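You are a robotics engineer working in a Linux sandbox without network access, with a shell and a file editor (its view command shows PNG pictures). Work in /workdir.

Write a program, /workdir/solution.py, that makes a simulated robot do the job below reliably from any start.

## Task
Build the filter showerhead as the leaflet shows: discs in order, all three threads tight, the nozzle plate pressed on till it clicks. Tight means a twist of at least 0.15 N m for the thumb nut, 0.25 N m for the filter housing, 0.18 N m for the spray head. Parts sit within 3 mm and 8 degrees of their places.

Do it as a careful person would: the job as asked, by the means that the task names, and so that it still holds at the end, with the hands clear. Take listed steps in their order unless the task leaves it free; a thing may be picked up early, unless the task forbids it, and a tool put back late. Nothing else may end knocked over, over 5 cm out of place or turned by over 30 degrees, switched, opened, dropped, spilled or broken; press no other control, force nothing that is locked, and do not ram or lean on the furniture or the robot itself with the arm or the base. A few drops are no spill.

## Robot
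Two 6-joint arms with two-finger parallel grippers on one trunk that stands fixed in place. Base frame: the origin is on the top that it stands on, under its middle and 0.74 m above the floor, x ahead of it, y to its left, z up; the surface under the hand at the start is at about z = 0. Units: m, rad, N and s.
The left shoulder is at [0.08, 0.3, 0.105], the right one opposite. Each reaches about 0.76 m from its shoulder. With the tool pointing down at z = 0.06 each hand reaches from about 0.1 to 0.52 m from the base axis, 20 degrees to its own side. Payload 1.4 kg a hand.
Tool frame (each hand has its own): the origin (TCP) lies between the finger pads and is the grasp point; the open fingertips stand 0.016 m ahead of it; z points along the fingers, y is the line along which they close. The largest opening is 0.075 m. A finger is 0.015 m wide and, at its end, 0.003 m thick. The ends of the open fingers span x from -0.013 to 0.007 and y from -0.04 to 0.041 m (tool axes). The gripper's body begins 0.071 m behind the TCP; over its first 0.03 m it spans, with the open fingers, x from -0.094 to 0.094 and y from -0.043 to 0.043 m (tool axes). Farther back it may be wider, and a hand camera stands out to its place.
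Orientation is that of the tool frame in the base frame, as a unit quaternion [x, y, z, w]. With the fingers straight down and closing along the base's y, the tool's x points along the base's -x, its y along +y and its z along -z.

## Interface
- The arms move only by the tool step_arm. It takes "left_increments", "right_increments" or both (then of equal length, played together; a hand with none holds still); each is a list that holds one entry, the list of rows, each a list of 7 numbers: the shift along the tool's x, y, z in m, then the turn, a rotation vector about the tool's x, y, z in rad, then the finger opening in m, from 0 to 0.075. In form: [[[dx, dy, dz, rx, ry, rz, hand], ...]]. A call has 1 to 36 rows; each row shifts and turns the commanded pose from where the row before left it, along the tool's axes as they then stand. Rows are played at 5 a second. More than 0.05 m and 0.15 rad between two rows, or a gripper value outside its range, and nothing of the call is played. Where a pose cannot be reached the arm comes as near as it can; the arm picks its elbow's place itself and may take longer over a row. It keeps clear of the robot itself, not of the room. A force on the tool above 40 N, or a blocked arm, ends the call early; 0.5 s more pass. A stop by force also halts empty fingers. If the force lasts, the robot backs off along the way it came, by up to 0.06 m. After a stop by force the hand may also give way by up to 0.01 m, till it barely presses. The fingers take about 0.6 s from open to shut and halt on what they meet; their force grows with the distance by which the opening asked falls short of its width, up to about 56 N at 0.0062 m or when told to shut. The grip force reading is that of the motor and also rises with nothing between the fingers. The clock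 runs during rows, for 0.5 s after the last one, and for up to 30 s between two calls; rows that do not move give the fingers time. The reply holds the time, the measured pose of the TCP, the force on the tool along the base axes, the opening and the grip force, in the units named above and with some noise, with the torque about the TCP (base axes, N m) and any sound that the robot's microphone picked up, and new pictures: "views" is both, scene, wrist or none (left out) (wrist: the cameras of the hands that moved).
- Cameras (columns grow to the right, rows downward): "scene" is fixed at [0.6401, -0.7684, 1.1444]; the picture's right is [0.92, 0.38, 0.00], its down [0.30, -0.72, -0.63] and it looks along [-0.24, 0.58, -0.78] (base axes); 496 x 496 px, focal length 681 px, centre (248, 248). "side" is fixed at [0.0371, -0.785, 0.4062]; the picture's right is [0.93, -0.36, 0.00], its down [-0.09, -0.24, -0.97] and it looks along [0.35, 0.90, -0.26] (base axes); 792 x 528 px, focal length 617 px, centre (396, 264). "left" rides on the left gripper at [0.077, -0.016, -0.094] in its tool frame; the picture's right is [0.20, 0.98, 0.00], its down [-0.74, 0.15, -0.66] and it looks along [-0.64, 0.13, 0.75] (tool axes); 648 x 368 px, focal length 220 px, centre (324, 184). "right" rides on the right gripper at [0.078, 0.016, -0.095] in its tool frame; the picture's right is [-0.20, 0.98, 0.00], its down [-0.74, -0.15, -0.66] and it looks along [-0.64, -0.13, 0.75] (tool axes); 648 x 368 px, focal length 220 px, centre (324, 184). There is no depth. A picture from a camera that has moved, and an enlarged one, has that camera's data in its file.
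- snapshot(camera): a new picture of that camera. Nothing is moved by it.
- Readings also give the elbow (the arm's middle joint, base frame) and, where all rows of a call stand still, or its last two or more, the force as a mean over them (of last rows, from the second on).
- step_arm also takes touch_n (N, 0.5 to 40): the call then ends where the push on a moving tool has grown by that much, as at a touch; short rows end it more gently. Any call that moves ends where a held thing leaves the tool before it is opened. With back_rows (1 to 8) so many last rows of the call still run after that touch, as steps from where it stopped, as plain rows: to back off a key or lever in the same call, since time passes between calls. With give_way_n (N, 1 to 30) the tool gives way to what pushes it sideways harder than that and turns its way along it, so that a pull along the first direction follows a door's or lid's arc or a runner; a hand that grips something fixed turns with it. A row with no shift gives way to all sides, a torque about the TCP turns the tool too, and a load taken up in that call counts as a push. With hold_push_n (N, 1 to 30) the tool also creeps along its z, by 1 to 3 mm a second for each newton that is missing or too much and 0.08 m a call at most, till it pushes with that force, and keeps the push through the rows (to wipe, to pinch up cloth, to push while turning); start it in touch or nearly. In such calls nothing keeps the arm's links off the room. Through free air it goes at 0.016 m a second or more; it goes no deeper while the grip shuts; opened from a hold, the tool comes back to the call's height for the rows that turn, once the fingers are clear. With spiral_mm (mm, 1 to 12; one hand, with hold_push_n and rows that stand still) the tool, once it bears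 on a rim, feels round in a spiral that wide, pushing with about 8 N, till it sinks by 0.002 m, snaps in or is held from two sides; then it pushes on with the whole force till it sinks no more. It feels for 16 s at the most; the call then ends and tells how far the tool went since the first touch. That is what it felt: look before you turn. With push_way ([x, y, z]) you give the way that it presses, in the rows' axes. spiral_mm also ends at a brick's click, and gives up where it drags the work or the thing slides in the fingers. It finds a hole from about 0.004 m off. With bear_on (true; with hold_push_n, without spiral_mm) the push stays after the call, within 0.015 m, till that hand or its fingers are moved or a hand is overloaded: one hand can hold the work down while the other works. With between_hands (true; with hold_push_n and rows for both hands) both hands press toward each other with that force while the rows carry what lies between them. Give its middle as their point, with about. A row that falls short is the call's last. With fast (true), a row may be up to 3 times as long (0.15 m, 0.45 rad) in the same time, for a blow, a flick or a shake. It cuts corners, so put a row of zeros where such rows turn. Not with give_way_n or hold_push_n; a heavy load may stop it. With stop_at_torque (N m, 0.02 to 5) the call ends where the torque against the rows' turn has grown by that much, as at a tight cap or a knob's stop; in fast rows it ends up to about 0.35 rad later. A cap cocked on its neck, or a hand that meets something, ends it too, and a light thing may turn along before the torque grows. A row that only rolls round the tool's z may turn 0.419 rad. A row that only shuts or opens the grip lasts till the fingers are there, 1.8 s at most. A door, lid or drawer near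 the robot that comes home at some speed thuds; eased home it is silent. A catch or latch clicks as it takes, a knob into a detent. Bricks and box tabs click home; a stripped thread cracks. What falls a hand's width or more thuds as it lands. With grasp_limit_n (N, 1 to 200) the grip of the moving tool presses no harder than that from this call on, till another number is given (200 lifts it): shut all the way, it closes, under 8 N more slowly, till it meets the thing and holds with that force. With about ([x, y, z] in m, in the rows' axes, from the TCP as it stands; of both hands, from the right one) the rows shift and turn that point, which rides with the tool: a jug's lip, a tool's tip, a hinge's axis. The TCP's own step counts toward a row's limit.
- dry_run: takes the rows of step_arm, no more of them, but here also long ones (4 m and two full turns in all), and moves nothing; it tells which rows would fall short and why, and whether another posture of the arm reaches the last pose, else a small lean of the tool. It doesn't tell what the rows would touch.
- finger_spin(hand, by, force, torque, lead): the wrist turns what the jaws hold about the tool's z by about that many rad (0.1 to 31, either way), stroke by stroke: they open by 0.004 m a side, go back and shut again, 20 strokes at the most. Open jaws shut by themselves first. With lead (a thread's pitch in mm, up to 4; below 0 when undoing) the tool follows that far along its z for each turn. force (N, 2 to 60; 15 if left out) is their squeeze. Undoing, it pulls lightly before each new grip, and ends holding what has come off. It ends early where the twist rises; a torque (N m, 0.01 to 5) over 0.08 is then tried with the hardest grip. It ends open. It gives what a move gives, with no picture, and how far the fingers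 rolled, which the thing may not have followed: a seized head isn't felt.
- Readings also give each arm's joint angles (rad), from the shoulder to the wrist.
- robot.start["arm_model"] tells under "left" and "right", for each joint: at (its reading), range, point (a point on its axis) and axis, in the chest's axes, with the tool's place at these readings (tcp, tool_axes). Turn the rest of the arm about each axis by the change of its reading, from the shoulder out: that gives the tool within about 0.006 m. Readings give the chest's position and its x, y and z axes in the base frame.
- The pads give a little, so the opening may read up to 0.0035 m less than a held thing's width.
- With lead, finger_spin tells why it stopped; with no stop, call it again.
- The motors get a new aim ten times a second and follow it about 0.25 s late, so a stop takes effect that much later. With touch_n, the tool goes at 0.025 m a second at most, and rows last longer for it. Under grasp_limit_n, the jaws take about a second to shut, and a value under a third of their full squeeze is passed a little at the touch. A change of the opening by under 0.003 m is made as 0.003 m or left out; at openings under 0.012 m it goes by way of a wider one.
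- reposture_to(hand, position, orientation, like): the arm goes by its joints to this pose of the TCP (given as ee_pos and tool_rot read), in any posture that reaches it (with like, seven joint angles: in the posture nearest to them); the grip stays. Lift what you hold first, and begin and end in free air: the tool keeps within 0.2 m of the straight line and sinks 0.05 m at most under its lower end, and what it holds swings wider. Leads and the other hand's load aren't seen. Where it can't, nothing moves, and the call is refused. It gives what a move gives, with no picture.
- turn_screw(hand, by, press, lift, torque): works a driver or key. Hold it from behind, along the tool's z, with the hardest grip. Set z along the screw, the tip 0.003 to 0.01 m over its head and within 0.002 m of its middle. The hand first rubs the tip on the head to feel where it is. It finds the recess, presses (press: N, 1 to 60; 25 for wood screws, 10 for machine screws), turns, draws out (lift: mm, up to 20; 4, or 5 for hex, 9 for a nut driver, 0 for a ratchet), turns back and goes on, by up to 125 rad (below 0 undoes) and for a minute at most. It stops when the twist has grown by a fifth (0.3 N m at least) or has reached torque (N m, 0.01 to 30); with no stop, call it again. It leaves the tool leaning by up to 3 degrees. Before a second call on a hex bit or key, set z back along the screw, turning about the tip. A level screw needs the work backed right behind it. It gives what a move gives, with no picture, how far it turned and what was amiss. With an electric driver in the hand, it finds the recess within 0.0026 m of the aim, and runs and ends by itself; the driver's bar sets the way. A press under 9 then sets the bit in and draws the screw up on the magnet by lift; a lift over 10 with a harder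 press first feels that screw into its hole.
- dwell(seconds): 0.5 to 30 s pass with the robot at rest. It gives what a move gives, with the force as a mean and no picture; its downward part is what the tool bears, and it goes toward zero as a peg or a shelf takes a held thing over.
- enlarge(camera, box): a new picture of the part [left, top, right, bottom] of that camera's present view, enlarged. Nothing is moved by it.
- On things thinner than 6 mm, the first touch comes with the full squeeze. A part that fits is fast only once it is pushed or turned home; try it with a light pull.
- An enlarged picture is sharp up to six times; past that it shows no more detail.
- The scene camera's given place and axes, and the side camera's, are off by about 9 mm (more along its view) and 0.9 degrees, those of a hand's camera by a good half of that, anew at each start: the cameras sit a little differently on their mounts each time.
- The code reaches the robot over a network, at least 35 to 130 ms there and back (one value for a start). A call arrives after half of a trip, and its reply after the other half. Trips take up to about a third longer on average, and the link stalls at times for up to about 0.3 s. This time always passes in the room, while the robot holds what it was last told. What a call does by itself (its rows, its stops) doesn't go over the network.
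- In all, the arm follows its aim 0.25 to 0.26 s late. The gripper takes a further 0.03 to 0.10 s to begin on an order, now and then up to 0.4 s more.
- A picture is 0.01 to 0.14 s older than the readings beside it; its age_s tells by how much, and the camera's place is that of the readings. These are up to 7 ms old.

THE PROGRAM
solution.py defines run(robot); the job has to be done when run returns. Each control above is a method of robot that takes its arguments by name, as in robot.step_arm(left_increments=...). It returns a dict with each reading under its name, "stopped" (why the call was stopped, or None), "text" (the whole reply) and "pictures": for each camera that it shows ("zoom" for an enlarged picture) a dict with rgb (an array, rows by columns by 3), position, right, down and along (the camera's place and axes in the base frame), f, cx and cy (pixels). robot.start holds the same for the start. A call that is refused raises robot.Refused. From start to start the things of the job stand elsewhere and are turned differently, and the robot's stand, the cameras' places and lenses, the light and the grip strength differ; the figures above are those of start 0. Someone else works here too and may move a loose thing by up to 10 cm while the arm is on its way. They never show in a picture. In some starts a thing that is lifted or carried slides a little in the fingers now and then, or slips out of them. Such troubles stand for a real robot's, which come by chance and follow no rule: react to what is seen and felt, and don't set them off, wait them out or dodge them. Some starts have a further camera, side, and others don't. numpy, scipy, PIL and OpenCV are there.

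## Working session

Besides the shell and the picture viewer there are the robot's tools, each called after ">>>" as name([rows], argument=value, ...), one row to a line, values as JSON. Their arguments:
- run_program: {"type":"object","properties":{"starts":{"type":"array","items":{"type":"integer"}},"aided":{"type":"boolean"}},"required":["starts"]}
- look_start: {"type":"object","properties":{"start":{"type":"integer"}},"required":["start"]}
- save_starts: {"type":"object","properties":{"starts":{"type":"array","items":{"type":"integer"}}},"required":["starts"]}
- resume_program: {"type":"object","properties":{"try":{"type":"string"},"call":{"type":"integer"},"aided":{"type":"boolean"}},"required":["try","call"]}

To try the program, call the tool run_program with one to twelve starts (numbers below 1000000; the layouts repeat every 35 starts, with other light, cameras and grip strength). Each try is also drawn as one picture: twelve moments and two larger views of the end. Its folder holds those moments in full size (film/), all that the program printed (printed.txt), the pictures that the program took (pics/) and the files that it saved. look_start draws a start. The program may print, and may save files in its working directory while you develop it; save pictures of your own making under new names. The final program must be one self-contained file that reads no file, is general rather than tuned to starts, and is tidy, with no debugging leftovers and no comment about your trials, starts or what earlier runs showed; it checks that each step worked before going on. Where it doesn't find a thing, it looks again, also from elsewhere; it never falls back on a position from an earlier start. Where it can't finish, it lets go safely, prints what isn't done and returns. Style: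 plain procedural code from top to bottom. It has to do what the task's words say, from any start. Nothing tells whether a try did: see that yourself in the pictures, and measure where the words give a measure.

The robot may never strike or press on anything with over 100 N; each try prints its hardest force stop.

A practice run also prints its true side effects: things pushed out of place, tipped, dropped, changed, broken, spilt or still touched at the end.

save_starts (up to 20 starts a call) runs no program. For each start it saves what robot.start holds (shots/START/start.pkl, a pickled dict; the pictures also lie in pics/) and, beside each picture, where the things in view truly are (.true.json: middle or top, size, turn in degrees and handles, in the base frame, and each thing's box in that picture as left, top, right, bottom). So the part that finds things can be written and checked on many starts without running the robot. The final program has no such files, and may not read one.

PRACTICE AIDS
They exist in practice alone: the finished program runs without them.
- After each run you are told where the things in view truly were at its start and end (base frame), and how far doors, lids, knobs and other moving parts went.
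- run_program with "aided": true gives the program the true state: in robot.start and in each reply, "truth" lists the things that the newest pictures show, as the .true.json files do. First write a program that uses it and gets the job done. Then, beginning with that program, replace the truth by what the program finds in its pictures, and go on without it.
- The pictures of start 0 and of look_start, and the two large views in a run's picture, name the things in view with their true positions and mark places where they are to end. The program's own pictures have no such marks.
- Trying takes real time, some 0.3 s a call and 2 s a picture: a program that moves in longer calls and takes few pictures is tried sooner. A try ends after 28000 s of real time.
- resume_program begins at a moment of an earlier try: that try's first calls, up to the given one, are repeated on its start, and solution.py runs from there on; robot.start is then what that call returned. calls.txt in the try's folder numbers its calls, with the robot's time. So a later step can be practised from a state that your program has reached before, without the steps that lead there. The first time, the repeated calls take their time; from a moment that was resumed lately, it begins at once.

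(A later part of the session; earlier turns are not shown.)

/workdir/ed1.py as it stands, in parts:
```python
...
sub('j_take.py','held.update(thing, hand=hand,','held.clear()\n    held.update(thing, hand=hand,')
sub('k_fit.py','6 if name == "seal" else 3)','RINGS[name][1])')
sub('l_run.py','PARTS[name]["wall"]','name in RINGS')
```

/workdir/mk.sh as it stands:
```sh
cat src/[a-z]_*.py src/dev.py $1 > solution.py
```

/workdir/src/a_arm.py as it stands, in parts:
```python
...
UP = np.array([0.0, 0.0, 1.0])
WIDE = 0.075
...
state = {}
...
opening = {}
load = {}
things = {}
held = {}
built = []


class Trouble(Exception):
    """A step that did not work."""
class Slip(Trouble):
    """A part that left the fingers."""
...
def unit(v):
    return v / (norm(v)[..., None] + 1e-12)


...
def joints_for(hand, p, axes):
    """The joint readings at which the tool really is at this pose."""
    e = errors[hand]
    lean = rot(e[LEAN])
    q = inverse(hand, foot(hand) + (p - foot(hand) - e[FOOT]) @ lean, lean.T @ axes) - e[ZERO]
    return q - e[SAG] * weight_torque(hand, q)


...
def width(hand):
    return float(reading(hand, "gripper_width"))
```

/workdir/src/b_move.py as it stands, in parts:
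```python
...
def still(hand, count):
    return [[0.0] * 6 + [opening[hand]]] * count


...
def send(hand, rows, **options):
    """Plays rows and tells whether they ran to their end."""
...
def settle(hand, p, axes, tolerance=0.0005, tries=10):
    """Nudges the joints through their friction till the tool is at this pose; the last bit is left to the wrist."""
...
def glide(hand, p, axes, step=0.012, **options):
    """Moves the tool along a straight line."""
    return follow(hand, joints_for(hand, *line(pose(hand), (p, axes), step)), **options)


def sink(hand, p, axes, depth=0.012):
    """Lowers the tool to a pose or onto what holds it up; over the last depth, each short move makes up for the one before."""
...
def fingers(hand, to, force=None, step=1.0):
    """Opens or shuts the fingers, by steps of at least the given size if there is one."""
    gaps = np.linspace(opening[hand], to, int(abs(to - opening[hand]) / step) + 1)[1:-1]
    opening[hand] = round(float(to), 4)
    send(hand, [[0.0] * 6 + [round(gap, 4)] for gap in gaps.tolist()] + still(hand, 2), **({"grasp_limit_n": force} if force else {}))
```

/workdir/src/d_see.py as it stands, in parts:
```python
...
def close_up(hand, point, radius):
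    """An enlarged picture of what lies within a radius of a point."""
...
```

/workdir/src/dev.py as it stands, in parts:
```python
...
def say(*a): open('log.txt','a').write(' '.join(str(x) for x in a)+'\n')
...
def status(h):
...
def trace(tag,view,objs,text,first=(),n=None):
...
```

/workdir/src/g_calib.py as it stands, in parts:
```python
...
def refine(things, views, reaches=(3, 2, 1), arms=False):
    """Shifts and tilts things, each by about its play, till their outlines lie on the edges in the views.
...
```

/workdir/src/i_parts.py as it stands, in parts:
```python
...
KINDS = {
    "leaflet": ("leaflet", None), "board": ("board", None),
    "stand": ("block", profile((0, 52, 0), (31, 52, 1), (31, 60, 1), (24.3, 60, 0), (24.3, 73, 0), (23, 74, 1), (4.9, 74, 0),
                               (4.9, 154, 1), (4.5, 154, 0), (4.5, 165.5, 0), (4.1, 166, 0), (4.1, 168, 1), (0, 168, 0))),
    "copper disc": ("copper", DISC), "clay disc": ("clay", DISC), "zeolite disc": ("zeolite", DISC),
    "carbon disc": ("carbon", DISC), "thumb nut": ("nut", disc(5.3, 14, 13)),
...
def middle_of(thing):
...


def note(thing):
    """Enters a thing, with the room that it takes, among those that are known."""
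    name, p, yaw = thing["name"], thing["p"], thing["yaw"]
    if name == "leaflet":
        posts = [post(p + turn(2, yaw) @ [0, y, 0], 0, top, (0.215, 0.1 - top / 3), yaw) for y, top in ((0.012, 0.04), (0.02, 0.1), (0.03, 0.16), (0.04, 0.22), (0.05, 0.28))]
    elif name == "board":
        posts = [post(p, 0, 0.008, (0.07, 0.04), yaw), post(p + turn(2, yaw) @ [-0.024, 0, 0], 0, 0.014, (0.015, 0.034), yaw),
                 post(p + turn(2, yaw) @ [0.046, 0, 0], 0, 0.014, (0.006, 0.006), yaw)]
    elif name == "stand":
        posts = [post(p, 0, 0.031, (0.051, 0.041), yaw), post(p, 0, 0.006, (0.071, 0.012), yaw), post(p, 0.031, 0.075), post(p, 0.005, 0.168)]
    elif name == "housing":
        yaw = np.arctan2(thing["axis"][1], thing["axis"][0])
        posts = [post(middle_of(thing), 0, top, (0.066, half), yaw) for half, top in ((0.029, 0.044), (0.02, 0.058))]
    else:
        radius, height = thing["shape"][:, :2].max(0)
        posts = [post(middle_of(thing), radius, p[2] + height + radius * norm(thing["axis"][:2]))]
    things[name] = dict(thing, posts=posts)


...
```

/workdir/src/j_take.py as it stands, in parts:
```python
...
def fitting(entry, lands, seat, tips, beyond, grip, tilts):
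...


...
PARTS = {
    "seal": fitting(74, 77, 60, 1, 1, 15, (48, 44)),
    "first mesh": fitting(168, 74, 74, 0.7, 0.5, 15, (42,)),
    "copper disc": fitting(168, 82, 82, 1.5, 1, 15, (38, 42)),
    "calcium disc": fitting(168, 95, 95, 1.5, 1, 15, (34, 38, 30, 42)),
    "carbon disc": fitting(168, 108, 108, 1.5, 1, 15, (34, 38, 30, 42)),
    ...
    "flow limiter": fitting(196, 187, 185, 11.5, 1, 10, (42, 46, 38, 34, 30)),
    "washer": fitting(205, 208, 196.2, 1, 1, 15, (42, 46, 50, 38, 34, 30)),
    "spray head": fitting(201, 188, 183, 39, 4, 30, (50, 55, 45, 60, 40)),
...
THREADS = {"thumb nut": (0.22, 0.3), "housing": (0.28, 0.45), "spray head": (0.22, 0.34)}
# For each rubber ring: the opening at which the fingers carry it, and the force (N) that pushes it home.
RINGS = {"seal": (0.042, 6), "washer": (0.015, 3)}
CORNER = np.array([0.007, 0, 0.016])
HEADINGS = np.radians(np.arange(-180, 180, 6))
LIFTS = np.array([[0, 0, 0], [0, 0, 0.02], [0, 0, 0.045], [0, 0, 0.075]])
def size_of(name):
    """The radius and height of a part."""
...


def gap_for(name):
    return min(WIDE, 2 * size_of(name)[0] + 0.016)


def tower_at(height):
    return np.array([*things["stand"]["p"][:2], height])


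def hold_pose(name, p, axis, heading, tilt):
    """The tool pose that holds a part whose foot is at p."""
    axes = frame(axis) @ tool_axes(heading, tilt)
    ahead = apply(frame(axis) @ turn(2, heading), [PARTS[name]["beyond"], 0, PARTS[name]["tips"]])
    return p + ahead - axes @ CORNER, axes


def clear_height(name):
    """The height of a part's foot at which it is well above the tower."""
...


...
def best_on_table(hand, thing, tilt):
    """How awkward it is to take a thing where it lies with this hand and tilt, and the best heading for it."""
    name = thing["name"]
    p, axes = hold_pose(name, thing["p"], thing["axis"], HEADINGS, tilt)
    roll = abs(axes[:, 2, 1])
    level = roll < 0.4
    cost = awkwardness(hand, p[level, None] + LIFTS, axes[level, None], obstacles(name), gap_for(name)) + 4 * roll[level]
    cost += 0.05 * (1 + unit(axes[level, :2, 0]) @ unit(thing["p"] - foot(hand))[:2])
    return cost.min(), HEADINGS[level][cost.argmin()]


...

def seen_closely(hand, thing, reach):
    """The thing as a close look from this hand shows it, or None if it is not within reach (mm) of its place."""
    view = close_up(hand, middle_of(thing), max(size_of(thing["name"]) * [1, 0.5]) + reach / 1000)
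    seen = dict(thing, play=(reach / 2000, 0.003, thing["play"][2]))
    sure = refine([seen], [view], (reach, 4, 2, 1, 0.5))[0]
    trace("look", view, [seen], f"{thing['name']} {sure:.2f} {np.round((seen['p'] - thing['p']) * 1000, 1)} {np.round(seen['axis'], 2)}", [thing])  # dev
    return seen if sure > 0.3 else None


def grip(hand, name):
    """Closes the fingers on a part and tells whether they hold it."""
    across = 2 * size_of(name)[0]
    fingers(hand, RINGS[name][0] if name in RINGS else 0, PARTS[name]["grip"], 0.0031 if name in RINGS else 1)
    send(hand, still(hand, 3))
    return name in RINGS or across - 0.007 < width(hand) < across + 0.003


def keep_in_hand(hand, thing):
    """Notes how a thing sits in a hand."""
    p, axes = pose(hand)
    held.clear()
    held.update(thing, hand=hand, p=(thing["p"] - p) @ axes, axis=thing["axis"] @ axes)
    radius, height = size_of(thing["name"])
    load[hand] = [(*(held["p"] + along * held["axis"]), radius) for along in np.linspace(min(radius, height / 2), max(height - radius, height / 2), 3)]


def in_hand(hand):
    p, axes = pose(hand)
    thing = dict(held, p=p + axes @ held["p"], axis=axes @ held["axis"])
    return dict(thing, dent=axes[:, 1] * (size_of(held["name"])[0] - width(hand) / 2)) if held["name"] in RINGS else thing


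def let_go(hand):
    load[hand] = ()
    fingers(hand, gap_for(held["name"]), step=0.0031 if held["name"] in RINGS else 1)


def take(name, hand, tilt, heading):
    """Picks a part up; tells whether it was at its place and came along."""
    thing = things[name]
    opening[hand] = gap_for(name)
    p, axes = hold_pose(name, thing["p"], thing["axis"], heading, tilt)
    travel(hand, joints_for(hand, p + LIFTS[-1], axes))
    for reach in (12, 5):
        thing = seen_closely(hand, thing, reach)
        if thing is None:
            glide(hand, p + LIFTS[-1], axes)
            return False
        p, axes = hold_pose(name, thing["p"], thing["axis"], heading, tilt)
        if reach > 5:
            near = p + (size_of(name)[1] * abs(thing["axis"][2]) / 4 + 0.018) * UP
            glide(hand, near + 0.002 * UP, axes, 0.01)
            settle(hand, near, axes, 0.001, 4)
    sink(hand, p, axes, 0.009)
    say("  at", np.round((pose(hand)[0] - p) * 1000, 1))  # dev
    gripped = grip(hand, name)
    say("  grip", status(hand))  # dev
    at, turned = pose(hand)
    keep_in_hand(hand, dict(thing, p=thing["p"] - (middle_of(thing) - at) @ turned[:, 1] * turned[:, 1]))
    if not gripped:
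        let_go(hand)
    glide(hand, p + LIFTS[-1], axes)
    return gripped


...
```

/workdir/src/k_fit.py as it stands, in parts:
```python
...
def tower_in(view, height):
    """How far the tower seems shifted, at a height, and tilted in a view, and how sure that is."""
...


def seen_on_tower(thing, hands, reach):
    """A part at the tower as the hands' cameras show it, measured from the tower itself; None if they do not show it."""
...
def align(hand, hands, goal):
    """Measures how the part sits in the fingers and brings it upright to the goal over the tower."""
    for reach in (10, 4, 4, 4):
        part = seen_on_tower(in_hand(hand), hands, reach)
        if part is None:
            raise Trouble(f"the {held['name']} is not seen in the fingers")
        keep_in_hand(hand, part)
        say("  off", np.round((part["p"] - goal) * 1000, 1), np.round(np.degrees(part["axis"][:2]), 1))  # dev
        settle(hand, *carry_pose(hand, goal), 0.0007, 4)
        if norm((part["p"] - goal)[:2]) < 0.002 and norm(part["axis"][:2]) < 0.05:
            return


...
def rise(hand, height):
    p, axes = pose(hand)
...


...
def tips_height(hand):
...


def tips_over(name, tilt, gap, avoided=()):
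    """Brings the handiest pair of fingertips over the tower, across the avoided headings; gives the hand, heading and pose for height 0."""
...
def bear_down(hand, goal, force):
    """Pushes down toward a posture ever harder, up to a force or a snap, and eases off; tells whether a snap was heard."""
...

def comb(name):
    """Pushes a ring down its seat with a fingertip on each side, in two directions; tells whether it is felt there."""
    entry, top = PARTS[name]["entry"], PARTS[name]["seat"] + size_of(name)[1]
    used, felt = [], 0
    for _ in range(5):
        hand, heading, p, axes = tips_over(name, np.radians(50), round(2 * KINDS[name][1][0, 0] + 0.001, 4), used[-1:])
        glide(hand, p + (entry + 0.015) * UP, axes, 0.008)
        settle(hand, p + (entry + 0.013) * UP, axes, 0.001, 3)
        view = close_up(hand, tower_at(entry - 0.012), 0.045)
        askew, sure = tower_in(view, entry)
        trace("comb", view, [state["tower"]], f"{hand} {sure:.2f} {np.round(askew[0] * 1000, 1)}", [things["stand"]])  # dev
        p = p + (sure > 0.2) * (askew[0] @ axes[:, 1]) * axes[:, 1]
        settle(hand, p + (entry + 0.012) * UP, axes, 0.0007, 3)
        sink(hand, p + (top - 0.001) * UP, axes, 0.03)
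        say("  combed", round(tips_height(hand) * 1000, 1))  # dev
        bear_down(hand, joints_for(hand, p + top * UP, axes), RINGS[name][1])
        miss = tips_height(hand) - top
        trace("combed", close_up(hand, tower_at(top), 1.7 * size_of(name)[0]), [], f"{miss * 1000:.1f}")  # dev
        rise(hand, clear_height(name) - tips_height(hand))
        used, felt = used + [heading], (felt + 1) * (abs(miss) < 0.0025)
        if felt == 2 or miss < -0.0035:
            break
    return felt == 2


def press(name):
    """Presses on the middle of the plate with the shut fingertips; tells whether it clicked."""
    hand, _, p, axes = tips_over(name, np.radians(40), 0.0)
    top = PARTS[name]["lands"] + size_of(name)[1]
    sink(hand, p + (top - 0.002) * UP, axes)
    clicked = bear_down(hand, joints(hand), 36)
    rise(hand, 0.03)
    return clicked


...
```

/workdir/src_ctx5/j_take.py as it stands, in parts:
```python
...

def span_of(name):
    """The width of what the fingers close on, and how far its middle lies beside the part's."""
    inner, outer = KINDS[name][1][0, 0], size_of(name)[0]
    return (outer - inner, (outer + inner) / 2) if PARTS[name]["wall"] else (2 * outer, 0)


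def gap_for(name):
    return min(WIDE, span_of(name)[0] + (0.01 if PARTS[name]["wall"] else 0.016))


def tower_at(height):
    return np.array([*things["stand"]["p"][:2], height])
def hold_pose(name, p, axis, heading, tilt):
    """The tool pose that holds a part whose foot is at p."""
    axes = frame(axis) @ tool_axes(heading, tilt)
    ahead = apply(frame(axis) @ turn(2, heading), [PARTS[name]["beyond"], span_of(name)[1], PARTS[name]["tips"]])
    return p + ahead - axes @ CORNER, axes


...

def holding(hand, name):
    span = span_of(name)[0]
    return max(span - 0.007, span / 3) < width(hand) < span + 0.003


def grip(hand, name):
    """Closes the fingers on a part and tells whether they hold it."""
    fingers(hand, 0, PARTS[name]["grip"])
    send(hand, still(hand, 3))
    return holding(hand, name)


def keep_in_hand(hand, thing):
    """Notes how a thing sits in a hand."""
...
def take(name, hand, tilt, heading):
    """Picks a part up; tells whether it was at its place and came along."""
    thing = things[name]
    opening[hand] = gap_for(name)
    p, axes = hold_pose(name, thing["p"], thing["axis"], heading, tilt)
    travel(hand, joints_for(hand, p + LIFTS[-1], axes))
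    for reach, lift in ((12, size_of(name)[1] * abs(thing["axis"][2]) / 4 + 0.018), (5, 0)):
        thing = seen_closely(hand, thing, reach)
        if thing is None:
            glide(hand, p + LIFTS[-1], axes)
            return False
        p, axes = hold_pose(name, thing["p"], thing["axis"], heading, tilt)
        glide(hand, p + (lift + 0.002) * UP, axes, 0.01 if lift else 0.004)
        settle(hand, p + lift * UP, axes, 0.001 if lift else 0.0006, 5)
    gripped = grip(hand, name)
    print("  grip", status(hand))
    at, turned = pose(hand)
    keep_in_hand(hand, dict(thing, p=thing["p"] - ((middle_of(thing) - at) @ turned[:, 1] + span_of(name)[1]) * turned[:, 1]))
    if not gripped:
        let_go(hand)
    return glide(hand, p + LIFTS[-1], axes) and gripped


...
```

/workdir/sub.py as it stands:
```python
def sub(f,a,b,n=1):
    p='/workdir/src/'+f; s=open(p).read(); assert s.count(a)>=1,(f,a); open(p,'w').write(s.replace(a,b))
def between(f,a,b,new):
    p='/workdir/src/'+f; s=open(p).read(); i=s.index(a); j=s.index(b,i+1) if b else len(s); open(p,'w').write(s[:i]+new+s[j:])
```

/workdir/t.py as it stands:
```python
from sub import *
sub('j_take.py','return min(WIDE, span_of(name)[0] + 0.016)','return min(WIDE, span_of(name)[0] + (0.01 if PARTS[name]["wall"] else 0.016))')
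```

View /workdir/m.png

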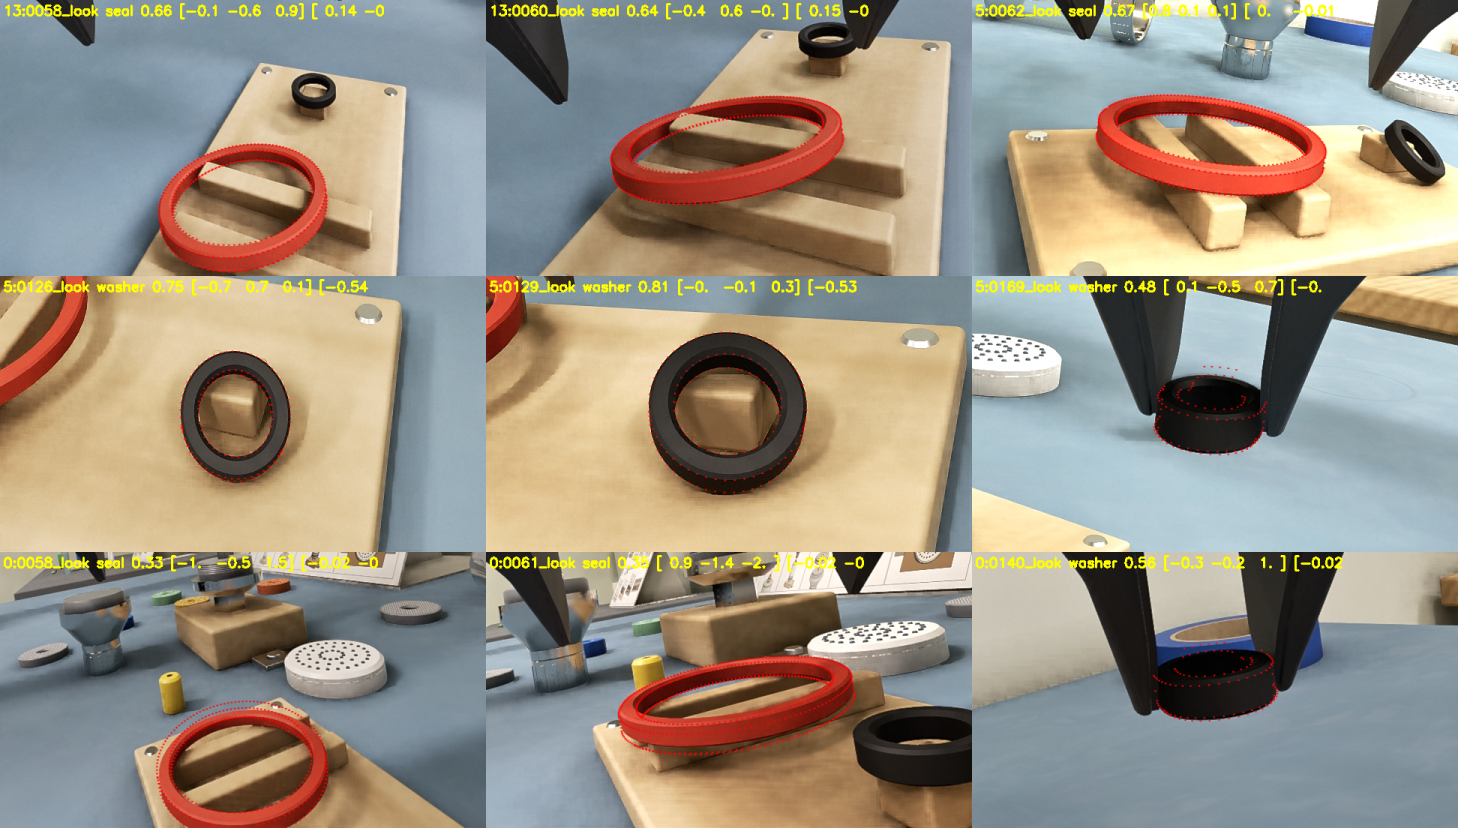

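```bash
cd /workdir
cat > ed2.py <<'EOF'
from sub import *
sub('j_take.py','"seal": fitting(74, 77, 60, 1, 1, 15, (48, 44))','"seal": fitting(74, 81, 60, 1.5, 0, 12, (50, 48, 44))')
sub('j_take.py','"washer": fitting(205, 208, 196.2, 1, 1, 15,','"washer": fitting(205, 208, 196.2, 1, 1, 2,')
between('j_take.py','# For each rubber ring','CORNER = ','''# For each rubber ring: the force (N) that pushes it home.
RINGS = {"seal": 6, "washer": 3}
''')
between('j_take.py','def gap_for(','def tower_at(','''def span_of(name):
    """The width of what the fingers close on, and how far its middle lies beside the part's: the seal is taken by its wall."""
    inner, outer = KINDS[name][1][0, 0], size_of(name)[0]
    return (outer - inner, (outer + inner) / 2) if name == "seal" else (2 * outer, 0)


def gap_for(name):
    return min(WIDE, span_of(name)[0] + (0.01 if name == "seal" else 0.016))


''')
sub('j_take.py','["beyond"], 0, PARTS[name]["tips"]','["beyond"], span_of(name)[1], PARTS[name]["tips"]')
between('j_take.py','def grip(','def keep_in_hand(','''def holding(hand, name):
    span = span_of(name)[0]
    return (span / 5 if name in RINGS else span - 0.007) < width(hand) < span + 0.003


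def grip(hand, name):
    """Closes the fingers on a part and tells whether they hold it."""
    fingers(hand, 0, PARTS[name]["grip"])
    send(hand, still(hand, 3))
    return holding(hand, name)


''')
sub('j_take.py','if held["name"] in RINGS else thing','if held["name"] == "washer" else thing')
between('j_take.py','def let_go(','def take(','''def let_go(hand):
    load[hand], opening[hand] = (), width(hand)
    fingers(hand, gap_for(held["name"]), step=0.0031)


''')
sub('j_take.py','(middle_of(thing) - at) @ turned[:, 1] * turned[:, 1]','((middle_of(thing) - at) @ turned[:, 1] + span_of(name)[1]) * turned[:, 1]')
between('j_take.py','def seen_closely(','def holding(','''def seen_closely(hand, thing, reach):
    """The thing as a close look from this hand shows it, or None if it is not within reach (mm) of its place."""
    view = close_up(hand, middle_of(thing), max(size_of(thing["name"]) * [1, 0.5]) + reach / 1000)
    tries = [dict(thing, play=(reach / 2000, 0.003, thing["play"][2]))]
    tries += [dict(tries[0], p=thing["p"] + farther * unit(thing["p"] - view["p"]), axis=UP if thing["axis"][2] > 0.97 else thing["axis"])
              for farther in (-reach / 2000, 0, reach / 2000)]
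    sure = [refine([seen], [view], (reach, 4, 2, 1, 0.5))[0] for seen in tries]
    seen = tries[np.argmax(sure)]
    trace("look", view, [seen], f"{thing['name']} {np.round(sure, 2)} {np.round((seen['p'] - thing['p']) * 1000, 1)} {np.round(seen['axis'], 2)}", [thing])  # dev
    return seen if max(sure) > 0.38 else None


''')
sub('j_take.py','''    if not gripped:
        let_go(hand)
    glide(hand, p + LIFTS[-1], axes)
    return gripped
''','''    tried.append((name, hand, heading))
    if not gripped:
        let_go(hand)
    glide(hand, p + LIFTS[-1], axes)
    return gripped
''')
sub('j_take.py','''    return cost.min(), HEADINGS[level][cost.argmin()]''','''    cost += sum(0.3 * np.maximum(np.cos(HEADINGS[level] - grasp[2]), 0) ** 4 for grasp in tried if grasp[0] == name)
    return cost.min(), HEADINGS[level][cost.argmin()]''')
sub('a_arm.py','built = []\n','built = []\ntried = []\n')
sub('i_parts.py','0, 0.014, (0.015, 0.034)','0, 0.016, (0.015, 0.034)')
sub('k_fit.py','''        part = seen_on_tower(in_hand(hand), hands, reach)
        if part is None:
            raise Trouble(f"the {held['name']} is not seen in the fingers")
''','''        if not holding(hand, held["name"]):
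            raise Slip(f"the {held['name']} is no longer in the fingers")
        part = seen_on_tower(in_hand(hand), hands, reach)
        if part is None:
            raise Trouble(f"the {held['name']} is not seen in the fingers")
''')
between('k_fit.py','def comb(','def press(','''def comb(name):
    """Centres a ring and pushes it down with a fingertip on each side, in two directions; tells whether it is felt in its seat."""
    entry, seat, (outer, height) = PARTS[name]["entry"], PARTS[name]["seat"], size_of(name)
    used, felt, wide, top = [], 0, 2 * outer + 0.016, seat + height
    for _ in range(5):
        hand, heading, p, axes = tips_over(name, np.radians(50), wide, used[-1:])
        glide(hand, p + (entry + 0.015) * UP, axes, 0.008)
        settle(hand, p + (entry + 0.013) * UP, axes, 0.001, 3)
        view = close_up(hand, tower_at(entry - 0.012), 0.045)
        askew, sure = tower_in(view, entry)
        trace("comb", view, [state["tower"]], f"{hand} {sure:.2f} {np.round(askew[0] * 1000, 1)}", [things["stand"]])  # dev
        p = p + (sure > 0.2) * (askew[0] @ axes[:, 1]) * axes[:, 1]
        if not felt:
            sink(hand, p + (seat + 0.003) * UP, axes, 0.006)
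            fingers(hand, 2 * outer - 0.001, 3, 0.0031)
            say("  centred", round(tips_height(hand) * 1000, 1), status(hand))  # dev
            fingers(hand, wide, step=0.0031)
            trace("combed", close_up(hand, tower_at(top), 1.7 * size_of(name)[0]), [], "centred")  # dev
            glide(hand, p + (entry + 0.014) * UP, axes, 0.005)
        fingers(hand, 2 * KINDS[name][1][0, 0] + 0.002, 15)
        settle(hand, p + (entry + 0.012) * UP, axes, 0.0007, 3)
        sink(hand, p + (top - 0.001) * UP, axes, 0.03)
        say("  combed", round(tips_height(hand) * 1000, 1))  # dev
        bear_down(hand, joints_for(hand, p + top * UP, axes), RINGS[name])
        miss = tips_height(hand) - top
        trace("combed", close_up(hand, tower_at(top), 1.7 * size_of(name)[0]), [], f"{miss * 1000:.1f}")  # dev
        rise(hand, clear_height(name) - tips_height(hand))
        used, felt = used + [heading], (felt + 1) * (abs(miss) < 0.0025)
        if felt == 2 or miss < -0.0035:
            break
    return felt == 2


''')
sub('k_fit.py','    opening[hand] = gap\n','    opening[hand] = round(float(gap), 4)\n')
EOF
python3 ed2.py; sh mk.sh e29.py; python3 -c "import solution"
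```

```text
(no output)
```

>>> run_program(starts=[0,2,5,13], aided=true)

```text
start 0: the program ran to its end; ended at 411 s after 250 calls; force stops 0; side effects: filter washer is still touched; picture: runs/050_start0/film.png
truly, at the start (base frame, m): housing seal middle [0.332, -0.222, 0.019], turned -85.0 degrees; mesh screen middle [0.548, -0.107, 0.004], turned 136.0 degrees; copper filter disc middle [0.422, 0.104, 0.007], turned -140.0 degrees; calcium filter disc middle [0.309, 0.22, 0.007], turned 124.0 degrees; carbon filter disc middle [0.504, 0.269, 0.007], turned 155.0 degrees; clay filter disc middle [0.542, 0.103, 0.007], turned 165.0 degrees; zeolite filter disc middle [0.411, 0.199, 0.007], turned 30.0 degrees; mesh screen middle [0.247, 0.054, 0.004], turned -2.0 degrees; flow limiter middle [0.33, -0.131, 0.01], turned 85.0 degrees; rubber washer middle [0.34, -0.28, 0.02], turned -90.0 degrees; thumb nut middle [0.33, 0.102, 0.007], turned -65.0 degrees; filter housing middle [0.605, -0.172, 0.029], turned 79.0 degrees; spray head middle [0.299, -0.025, 0.031], turned 76.0 degrees; nozzle plate middle [0.427, -0.155, 0.007], turned -76.0 degrees; leaflet middle [0.715, 0.176, 0.133], turned -90.0 degrees
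truly, at the end (base frame, m): housing seal middle [0.41, -0.051, 0.063], turned -131.0 degrees; mesh screen middle [0.548, -0.107, 0.004], turned 136.0 degrees; copper filter disc middle [0.422, 0.104, 0.007], turned -140.0 degrees; calcium filter disc middle [0.309, 0.22, 0.007], turned 124.0 degrees; carbon filter disc middle [0.504, 0.269, 0.007], turned 155.0 degrees; clay filter disc middle [0.542, 0.103, 0.007], turned 165.0 degrees; zeolite filter disc middle [0.411, 0.199, 0.007], turned 30.0 degrees; mesh screen middle [0.247, 0.054, 0.004], turned -2.0 degrees; flow limiter middle [0.33, -0.131, 0.01], turned 85.0 degrees; rubber washer middle [0.339, -0.28, 0.096], turned -90.0 degrees; thumb nut middle [0.33, 0.102, 0.007], turned -65.0 degrees; filter housing middle [0.605, -0.172, 0.029], turned 79.0 degrees; spray head middle [0.299, -0.025, 0.031], turned 76.0 degrees; nozzle plate middle [0.427, -0.155, 0.007], turned -76.0 degrees

start 2: the program ran to its end; ended at 334 s after 186 calls; force stops 0; side effects: filter washer is still touched; picture: runs/050_start2/film.png
truly, at the start (base frame, m): housing seal middle [0.34, -0.215, 0.02], turned -90.0 degrees; mesh screen middle [0.306, 0.05, 0.004], turned -8.0 degrees; copper filter disc middle [0.174, 0.219, 0.007], turned 117.0 degrees; calcium filter disc middle [0.514, -0.141, 0.007], turned -2.0 degrees; carbon filter disc middle [0.393, 0.057, 0.007], turned -52.0 degrees; clay filter disc middle [0.225, 0.084, 0.007], turned -126.0 degrees; zeolite filter disc middle [0.443, 0.291, 0.007], turned -33.0 degrees; mesh screen middle [0.505, -0.015, 0.004], turned 82.0 degrees; flow limiter middle [0.457, -0.177, 0.01], turned 42.0 degrees; rubber washer middle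 [0.34, -0.28, 0.02], turned -90.0 degrees; thumb nut middle [0.44, 0.129, 0.007], turned -9.0 degrees; filter housing middle [0.554, -0.393, 0.029], turned -13.0 degrees; spray head middle [0.293, -0.123, 0.031], turned -63.0 degrees; nozzle plate middle [0.334, -0.477, 0.007], turned -164.0 degrees; leaflet middle [0.672, 0.128, 0.133], turned -90.0 degrees
truly, at the end (base frame, m): housing seal middle [0.409, -0.05, 0.063], turned -79.0 degrees; mesh screen middle [0.306, 0.05, 0.004], turned -8.0 degrees; copper filter disc middle [0.174, 0.219, 0.007], turned 117.0 degrees; calcium filter disc middle [0.514, -0.141, 0.007], turned -2.0 degrees; carbon filter disc middle [0.393, 0.057, 0.007], turned -52.0 degrees; clay filter disc middle [0.225, 0.084, 0.007], turned -126.0 degrees; zeolite filter disc middle [0.443, 0.291, 0.007], turned -33.0 degrees; mesh screen middle [0.505, -0.015, 0.004], turned 82.0 degrees; flow limiter middle [0.457, -0.177, 0.01], turned 42.0 degrees; rubber washer middle [0.34, -0.28, 0.095], turned -90.0 degrees; thumb nut middle [0.44, 0.129, 0.007], turned -9.0 degrees; filter housing middle [0.554, -0.393, 0.029], turned -13.0 degrees; spray head middle [0.293, -0.123, 0.031], turned -63.0 degrees; nozzle plate middle [0.334, -0.477, 0.007], turned -164.0 degrees

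start 5: the program ran to its end; ended at 447 s after 283 calls; force stops 1, the hardest at 40 N; side effects: filter washer is still touched; picture: runs/050_start5/film.png
truly, at the start (base frame, m): housing seal middle [0.29, -0.165, 0.02], turned -90.0 degrees; copper filter disc middle [0.337, 0.367, 0.007], turned 33.0 degrees; calcium filter disc middle [0.458, -0.046, 0.007], turned -131.0 degrees; carbon filter disc middle [0.321, 0.213, 0.007], turned -31.0 degrees; clay filter disc middle [0.399, 0.167, 0.007], turned -167.0 degrees; zeolite filter disc middle [0.232, 0.242, 0.007], turned 163.0 degrees; mesh screen middle [0.399, 0.289, 0.004], turned 11.0 degrees; flow limiter middle [0.296, -0.37, 0.01], turned 5.0 degrees; rubber washer middle [0.282, -0.233, 0.016], turned -83.0 degrees; thumb nut middle [0.483, 0.194, 0.007], turned 160.0 degrees; filter housing middle [0.576, -0.175, 0.029], turned 85.0 degrees; spray head middle [0.45, -0.27, 0.031], turned -165.0 degrees; nozzle plate middle [0.393, -0.376, 0.007], turned 51.0 degrees; leaflet middle [0.643, 0.159, 0.133], turned -86.0 degrees; masking tape middle [0.68, -0.56, 0.013], turned -95.0 degrees
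truly, at the end (base frame, m): housing seal middle [0.361, -0.001, 0.063], turned -44.0 degrees; mesh screen middle [0.246, 0.003, 0.004], turned 132.0 degrees; copper filter disc middle [0.337, 0.367, 0.007], turned 33.0 degrees; calcium filter disc middle [0.458, -0.046, 0.007], turned -131.0 degrees; carbon filter disc middle [0.321, 0.213, 0.007], turned -31.0 degrees; clay filter disc middle [0.399, 0.167, 0.007], turned -167.0 degrees; zeolite filter disc middle [0.232, 0.242, 0.007], turned 163.0 degrees; mesh screen middle [0.399, 0.289, 0.004], turned 11.0 degrees; flow limiter middle [0.296, -0.37, 0.01], turned 5.0 degrees; rubber washer middle [0.184, -0.067, 0.078], turned -30.0 degrees; thumb nut middle [0.483, 0.194, 0.007], turned 160.0 degrees; filter housing middle [0.576, -0.175, 0.029], turned 85.0 degrees; spray head middle [0.45, -0.27, 0.031], turned -165.0 degrees; nozzle plate middle [0.393, -0.376, 0.007], turned 51.0 degrees; leaflet middle [0.643, 0.159, 0.133], turned -86.0 degrees

start 13: the program ran to its end; ended at 314 s after 184 calls; force stops 0; side effects: filter washer is still touched; picture: runs/050_start13/film.png
truly, at the start (base frame, m): housing seal middle [0.351, -0.219, 0.019], turned -93.0 degrees; mesh screen middle [0.52, 0.139, 0.004], turned -164.0 degrees; copper filter disc middle [0.49, 0.333, 0.007], turned 81.0 degrees; calcium filter disc middle [0.325, 0.108, 0.007], turned 118.0 degrees; carbon filter disc middle [0.454, 0.245, 0.007], turned -145.0 degrees; clay filter disc middle [0.217, 0.084, 0.007], turned 78.0 degrees; zeolite filter disc middle [0.305, 0.206, 0.007], turned -119.0 degrees; mesh screen middle [0.314, -0.047, 0.004], turned 84.0 degrees; flow limiter middle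 [0.566, -0.163, 0.01], turned 118.0 degrees; rubber washer middle [0.34, -0.28, 0.02], turned -90.0 degrees; thumb nut middle [0.536, 0.218, 0.007], turned 102.0 degrees; filter housing middle [0.204, -0.409, 0.029], turned 137.0 degrees; spray head middle [0.524, 0.011, 0.031], turned 78.0 degrees; nozzle plate middle [0.494, -0.117, 0.007], turned -17.0 degrees; leaflet middle [0.697, 0.143, 0.133], turned -91.0 degrees
truly, at the end (base frame, m): housing seal middle [0.409, -0.049, 0.063], turned 1.0 degrees; mesh screen middle [0.52, 0.139, 0.004], turned -164.0 degrees; copper filter disc middle [0.49, 0.333, 0.007], turned 81.0 degrees; calcium filter disc middle [0.325, 0.108, 0.007], turned 118.0 degrees; carbon filter disc middle [0.454, 0.245, 0.007], turned -145.0 degrees; clay filter disc middle [0.217, 0.084, 0.007], turned 78.0 degrees; zeolite filter disc middle [0.305, 0.206, 0.007], turned -119.0 degrees; mesh screen middle [0.314, -0.047, 0.004], turned 84.0 degrees; flow limiter middle [0.566, -0.163, 0.01], turned 118.0 degrees; rubber washer middle [0.337, -0.281, 0.092], turned -91.0 degrees; thumb nut middle [0.536, 0.218, 0.007], turned 102.0 degrees; filter housing middle [0.204, -0.409, 0.029], turned 137.0 degrees; spray head middle [0.524, 0.011, 0.031], turned 78.0 degrees; nozzle plate middle [0.494, -0.117, 0.007], turned -17.0 degrees
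```

```bash
cd /workdir; for s in 0 2 5 13; do echo "--- $s"; tail -n +3 runs/050_start$s/log.txt | cut -c1-130; done
```

```text
--- 0
seal right 0.13 shift (inf,)
  take [44. 90.] [ 330. -221.   17.] [-0.   -0.08  1.  ]
  look 58 seal [0.35 0.63 0.64 0.44] [-1.  -0.9 -0.1] [-0.   -0.02  1.  ]
  look 60 seal [0.67 0.64 0.67 0.67] [0.5 1.2 0.2] [-0.   -0.02  1.  ]
  at [-0.2 -0.  -0.1]
  grip n68 F [ 0.4 -1.1 -0.2] w 0.0029 g 12.4
  tower 74 right 0.59 0.31 [-1.7 -1.2 -0.8] [ 0.6  4.4 74.5] [3.  0.2]
  tower 75 left 0.68 0.26 [-0.5 -1.1  0.3] [ 1.9  2.5 76.3] [-0.2  0.5]
  off [ 0.2  4.2 -6.6] [ 0.8 -0.4]
  tower 80 right 0.58 0.33 [-1.5 -1.2 -0.7] [-0.1  1.9 80.9] [ 0.2 -2. ]
  tower 81 left 0.71 0.28 [-0.5 -1.1  0.3] [-0.2  1.5 81.2] [0.4 0.6]
  off [-0.4  1.8 -0.9] [ 2.1 -1.3]
  sunk [-0.3  1.4 79.3] n86 F [ 1.1  1.8 -0.1] w 0.0029 g 13.0
  held 87 n87 F [ 1.1  1.8 -0.1] w 0.0029 g 13.0
  held 89 released
  TRUE seal [410 -51  70] tilt 7 yaw -131.0 size [0.059, 0.059, 0.005]
  comb 95 right 0.73 [-1.1 -0.7 -0.7]
  centred 63.1 n99 F [-0.3  0.3  0.3] w 0.0575 g 8.7
  combed 101 centred
  combed 66.1
  pushed 6 63.3 n133 F [-1.7 -0.4  6.3] w 0.0535 g 0.3
  combed 135 0.4
  comb 140 right 0.69 [-0.5  0.4  0.2]
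  combed 70.3
  pushed 6 65.9 n165 F [0.1 0.3 5.8] w 0.0536 g 1.3
  combed 167 3.0
  comb 171 right 0.74 [-1.5  0.1 -0.6]
STOP 176 stopped in row 6 (right hand): the held thing left the tool; the commanded pose is now the measured one
  centred 62.0 n178 F [-0.4 -1.5  1.9] w 0.0578 g 10.8
  combed 180 centred
  combed 75.8
  pushed 6 63.1 n198 F [0.3 0.1 7.9] w 0.0512 g 0.0
  combed 200 0.5
  comb 205 right 0.69 [-1.1  1.2  0.2]
  combed 66.9
  pushed 6 63.3 n231 F [-0.4 -0.4  7.4] w 0.051 g 0.1
  combed 233 0.6
  TRUE seal [410 -51  63] tilt 0 yaw -131.0 size [0.059, 0.059, 0.005]
== checkpoint seal call 235 t 392.5 cpu 95
  TRUE washer [ 340 -280   20] tilt 0 yaw -90.0 size [0.021, 0.02, 0.005]
[ 337.3 -279.1   16.4] [0.0108 0.0149 0.9998]
washer right 0.02 shift (inf,)
  take [42. 54.] [ 337. -279.   16.] [0.01 0.01 1.  ]
  look 238 washer [0.64 0.63 0.64 0.55] [0.1 0.2 0.6] [-0.01 -0.02  1.  ]
  look 240 washer [0.72 0.72 0.72 0.7 ] [-0.1 -0.9  0.6] [ 0.   -0.01  1.  ]
  at [0.4 0.2 0.5]
  grip n247 F [ 0.6 -1.2  2.5] w 0.0127 g 2.7
  look 249 washer [0.48 0.47 0.48 0.47] [-0.  -0.   1.1] [ 0.01 -0.    1.  ]
  inhand [-0.1 -0.   1.1] n249 F [-0.7  0.4 -0.6] w 0.0127 g 2.7
  TRUE washer [ 339 -280   96] tilt 1 yaw -90.0 size [0.021, 0.02, 0.005]
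--- 2
seal right 0.15 shift (inf,)
  take [48. 18.] [ 342. -220.   17.] [0. 0. 1.]
  look 59 seal [0.6  0.58 0.6  0.38] [-0.8  0.8 -0.3] [-0. -0.  1.]
  look 63 seal [0.66 0.63 0.66 0.66] [ 0.8 -0.5  0.2] [ 0. -0.  1.]
  at [0.  0.3 0.4]
  grip n70 F [-0.2 -0.4  0.2] w 0.0036 g 12.4
  tower 75 right 0.65 0.58 [-0.1 -0.9 -0.1] [ 2.5  1.  81.4] [-0.4 -0.1]
  tower 76 left 0.75 0.59 [-0.9 -0.4  0. ] [ 1.8  1.6 81.5] [-0.1 -0.3]
  off [ 2.2  1.  -0.5] [-0.3 -0.1]
  tower 81 right 0.64 0.58 [ 0.  -1.   0.1] [-0.1  0.9 80. ] [ 0.3 -0.1]
  tower 82 left 0.73 0.59 [-0.9 -0.4  0. ] [-0.5  1.  80.1] [ 0.5 -0.2]
  off [-0.3  0.8 -1.9] [ 0.4 -0.1]
  sunk [ 0.2  1.3 79.6] n86 F [-1.2  1.   1.7] w 0.0036 g 12.8
  held 87 n87 F [-1.2  1.   1.7] w 0.0036 g 12.8
  held 89 released
  TRUE seal [410 -51  63] tilt 0 yaw -80.0 size [0.059, 0.059, 0.005]
  comb 95 right 0.68 [-1.   0.6 -0.1]
  centred 58.6 n101 F [ 0.2 -1.3  0.3] w 0.0608 g 2.9
  combed 103 centred
  combed 66.4
  pushed 6 64.7 n134 F [-0.7 -0.6  5.2] w 0.0532 g 0.0
  combed 136 1.1
  comb 142 right 0.65 [-0.2  0.7  0.2]
  combed 65.8
  pushed 6 64.6 n165 F [ 2.3 -0.7  6.8] w 0.0534 g 0.3
  combed 167 0.8
  TRUE seal [409 -50  63] tilt 0 yaw -79.0 size [0.059, 0.059, 0.005]
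== checkpoint seal call 169 t 309.4 cpu 95
  TRUE washer [ 340 -280   20] tilt 0 yaw -90.0 size [0.021, 0.02, 0.005]
[ 342.1 -285.    17. ] [-0.0178  0.0377  0.9991]
washer right 0.1 shift (inf,)
  take [ 42. -36.] [ 342. -285.   17.] [-0.02  0.04  1.  ]
  look 172 washer [0.61 0.57 0.61 0.56] [ 0.6 -0.6 -0.8] [-0.01  0.01  1.  ]
  look 175 washer [0.73 0.73 0.73 0.73] [-0.2 -0.1  0.7] [-0.01  0.    1.  ]
  at [0.7 0.1 0.4]
  grip n183 F [-2.4  0.   3.3] w 0.0156 g 5.2
  look 185 washer [0.55 0.5  0.55 0.57] [ 1.2 -1.5 -0.5] [0.01 0.04 1.  ]
  inhand [ 1.8 -0.5 -0.5] n185 F [ 0.6 -0.6 -0.4] w 0.015 g 1.7
  TRUE washer [ 340 -280   95] tilt 1 yaw -90.0 size [0.021, 0.02, 0.005]
--- 5
seal right 0.06 shift (inf,)
  take [48.  0.] [ 304. -164.   17.] [ 0. -0.  1.]
  look 59 seal [0.69 0.68 0.69 0.68] [-0.  -0.7  1.3] [-0.  0.  1.]
  look 62 seal [0.69 0.68 0.69 0.67] [-0.1  0.5  0. ] [-0.  0.  1.]
  at [-0.4  0.5  0.5]
  grip n69 F [-0.4 -0.1  1. ] w 0.0036 g 12.9
  tower 74 right 0.76 0.65 [-1.1 -0.1 -0.2] [ 1.7  0.7 82.8] [-0.4  0.7]
  tower 75 left 0.72 0.66 [-0.7 -0.3  0.1] [ 1.2  1.3 82.9] [-0.3  0.5]
  off [1.9 0.8 0.9] [-0.5  0.6]
  tower 79 right 0.74 0.67 [ 0.  -1.1  0.1] [-0.1  1.7 82.7] [-0.5 -0.2]
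  tower 80 left 0.72 0.65 [-0.7 -0.4  0.1] [ 0.5  1.1 82.5] [-0.3 -0.4]
  off [-0.1  1.6  0.6] [-0.5 -0.2]
  sunk [-0.5  0.2 79.4] n83 F [-0.1 -0.1  1.9] w 0.0036 g 12.8
  held 84 n84 F [-0.1 -0.1  1.9] w 0.0036 g 12.8
  held 86 released
  TRUE seal [360   0  69] tilt 9 yaw -44.0 size [0.059, 0.059, 0.005]
  comb 92 right 0.82 [ 0.2 -1.4 -0.3]
  centred 61.7 n97 F [-1.2 -1.1  1.3] w 0.058 g 6.6
  combed 99 centred
  combed 76.4
  pushed 6 69.7 n118 F [0.8 2.1 6.6] w 0.0515 g 1.7
  combed 120 6.0
  comb 124 right 0.78 [-0.6  0.3 -0. ]
  centred 62.6 n128 F [-0.3 -0.2 -0.4] w 0.0577 g 4.1
  combed 130 centred
  combed 70.6
  pushed 6 68.1 n156 F [-1.8 -0.4  7.3] w 0.0512 g 0.5
  combed 158 4.9
  comb 162 right 0.74 [-1.1 -0.3  0.2]
  centred 60.5 n167 F [-3.1 -0.5  2.9] w 0.0614 g 6.2
  combed 169 centred
  combed 75.8
  pushed 6 65.2 n188 F [-0.5 -0.3  6.4] w 0.0517 g 5.8
  combed 190 1.4
  comb 195 right 0.77 [-1.3  1.3  0.1]
  combed 67.2
  pushed 6 63.9 n227 F [-0.5  0.2  7.1] w 0.0512 g 0.0
  combed 229 0.4
  TRUE seal [361  -1  63] tilt 0 yaw -44.0 size [0.059, 0.059, 0.005]
== checkpoint seal call 231 t 378.3 cpu 95
  TRUE washer [ 282 -233   16] tilt 36 yaw -83.0 size [0.021, 0.02, 0.005]
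[ 297.3 -231.5   14.2] [-0.5028 -0.2814  0.8173]
washer None inf shift (np.float64(0.0687593698132429), 'right')
  take [ 0. 24.] [ 297. -231.   14.] [-0.5  -0.28  0.82]
  look 234 washer [0.76 0.73 0.76 0.75] [-0.6 -0.3 -0.1] [-0.54 -0.26  0.8 ]
  look 236 washer [0.8  0.79 0.8  0.8 ] [-0.3  1.2  0.1] [-0.53 -0.26  0.8 ]
  at [ 0.4  0.3 -0.4]
  grip n244 F [1.  0.1 0.2] w 0.02 g 1.5
washer right 0.05 shift (inf,)
  take [42. 96.] [200. -60.   0.] [0. 0. 1.]
  look 262 washer [0.72 0.7  0.72 0.64] [-2.8  0.1  0.4] [-0.   -0.01  1.  ]
  look 264 washer [0.73 0.72 0.73 0.72] [-0.1 -0.   0.4] [-0. -0.  1.]
  at [-0.7 -0.4  0.6]
STOP 277 stopped in row 1 (right hand): the force on the tool passed its limit at 40 N (the readings are from after the stop); the
  grip n280 F [-0.8 -0.4 -0.7] w 0.012 g 2.4
  look 282 washer [0.46 0.46 0.46 0.45] [-0.4 -2.4  1.2] [0.02 0.02 1.  ]
  inhand [-2.3  0.7  1.2] n282 F [ 1.   1.1 -0.6] w 0.012 g 2.3
  TRUE washer [184 -67  78] tilt 0 yaw -30.0 size [0.021, 0.02, 0.005]
--- 13
seal right 0.25 shift (inf,)
  take [ 50. -54.] [ 360. -217.   16.] [ 0.16 -0.26  0.95]
  look 59 seal [0.65 0.62 0.65 0.46] [-0.3  0.4  0.8] [ 0.15 -0.24  0.96]
  look 61 seal [0.64 0.63 0.64 0.63] [-0.1  0.1  0.2] [ 0.15 -0.24  0.96]
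  at [-0.4 -0.1  0. ]
  grip n69 F [ 0.  -0.3  1.2] w 0.0028 g 18.5
  tower 74 right 0.71 0.41 [-0.4 -0.8 -0.2] [-1.3  2.3 81.2] [ 0.7 -0.4]
  tower 75 left 0.61 0.28 [-1.9  0.8 -0.4] [ 1.7  0.7 81.1] [0.2 0.5]
  off [-0.2  2.6 -0.8] [ 0.9 -0.3]
  tower 78 right 0.74 0.37 [-0.7 -0.4  0. ] [ 0.1 -0.9 82.9] [-0.5 -0.2]
  tower 79 left 0.65 0.30 [-1.8  0.8 -0.5] [ 1.1  0.2 83. ] [-0.9  0.9]
  off [ 1.5 -0.3  0.9] [-0.2  0. ]
  sunk [-0.4 -0.4 78.8] n82 F [0.7 0.  1. ] w 0.0028 g 18.7
  held 83 n83 F [0.7 0.  1. ] w 0.0028 g 18.7
  held 85 released
  TRUE seal [411 -50  71] tilt 11 yaw 0.0 size [0.059, 0.059, 0.005]
  comb 91 right 0.65 [-0.4 -1.4 -0.5]
  centred 62.6 n96 F [-0.2  1.  -0.2] w 0.0587 g 0.6
  combed 98 centred
  combed 72.1
  pushed 6 65.6 n132 F [0.4 1.  5.9] w 0.0513 g 3.4
  combed 134 1.5
  comb 138 right 0.70 [-0.3 -0.2  0.2]
  combed 69.8
  pushed 6 65.7 n162 F [ 0.3 -0.1  7.1] w 0.0508 g 0.0
  combed 164 1.8
  TRUE seal [409 -49  63] tilt 2 yaw 1.0 size [0.059, 0.059, 0.005]
== checkpoint seal call 166 t 291.5 cpu 92
  TRUE washer [ 340 -280   20] tilt 0 yaw -90.0 size [0.021, 0.02, 0.005]
[ 348.7 -276.8   16.6] [ 0.0261 -0.039   0.9989]
washer right 0.04 shift (inf,)
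  take [ 42. -54.] [ 349. -277.   17.] [ 0.03 -0.04  1.  ]
  look 169 washer [0.64 0.6  0.64 0.6 ] [ 0.5 -3.5 -0.1] [-0.    0.01  1.  ]
  look 173 washer [0.73 0.73 0.73 0.72] [-0.3  1.3  0.8] [-0.  0.  1.]
  at [-0.1  0.1  0.1]
  grip n181 F [1.2 0.7 2.9] w 0.0152 g 5.9
  look 183 washer [0.42 0.41 0.42 0.42] [-0.1 -0.1 -3.1] [ 0.02 -0.02  1.  ]
  inhand [ 0.  -0.2 -3.1] n183 F [-0.1 -0.8 -0.3] w 0.012 g 3.9
  TRUE washer [ 337 -281   92] tilt 1 yaw -91.0 size [0.021, 0.02, 0.005]
```

```bash
cd /workdir; sed -n 272,283p runs/050_start5/calls.txt | cut -c1-420; python3 tr.py 050:0:80-89 050:13:78-85 050:5:99,120,130,158,264,282 050:13:183 050:2:185 cols=4 scale=0.6 plain=1
```

```text
272 435.4 s step_arm
273 436.2 s step_arm
274 437.0 s step_arm
275 437.8 s step_arm
276 438.5 s step_arm
277 440.1 s step_arm
278 440.9 s reposture_to
279 441.7 s reposture_to
280 443.3 s step_arm
281 445.3 s step_arm
282 445.3 s enlarge
283 446.5 s step_arm
16
```

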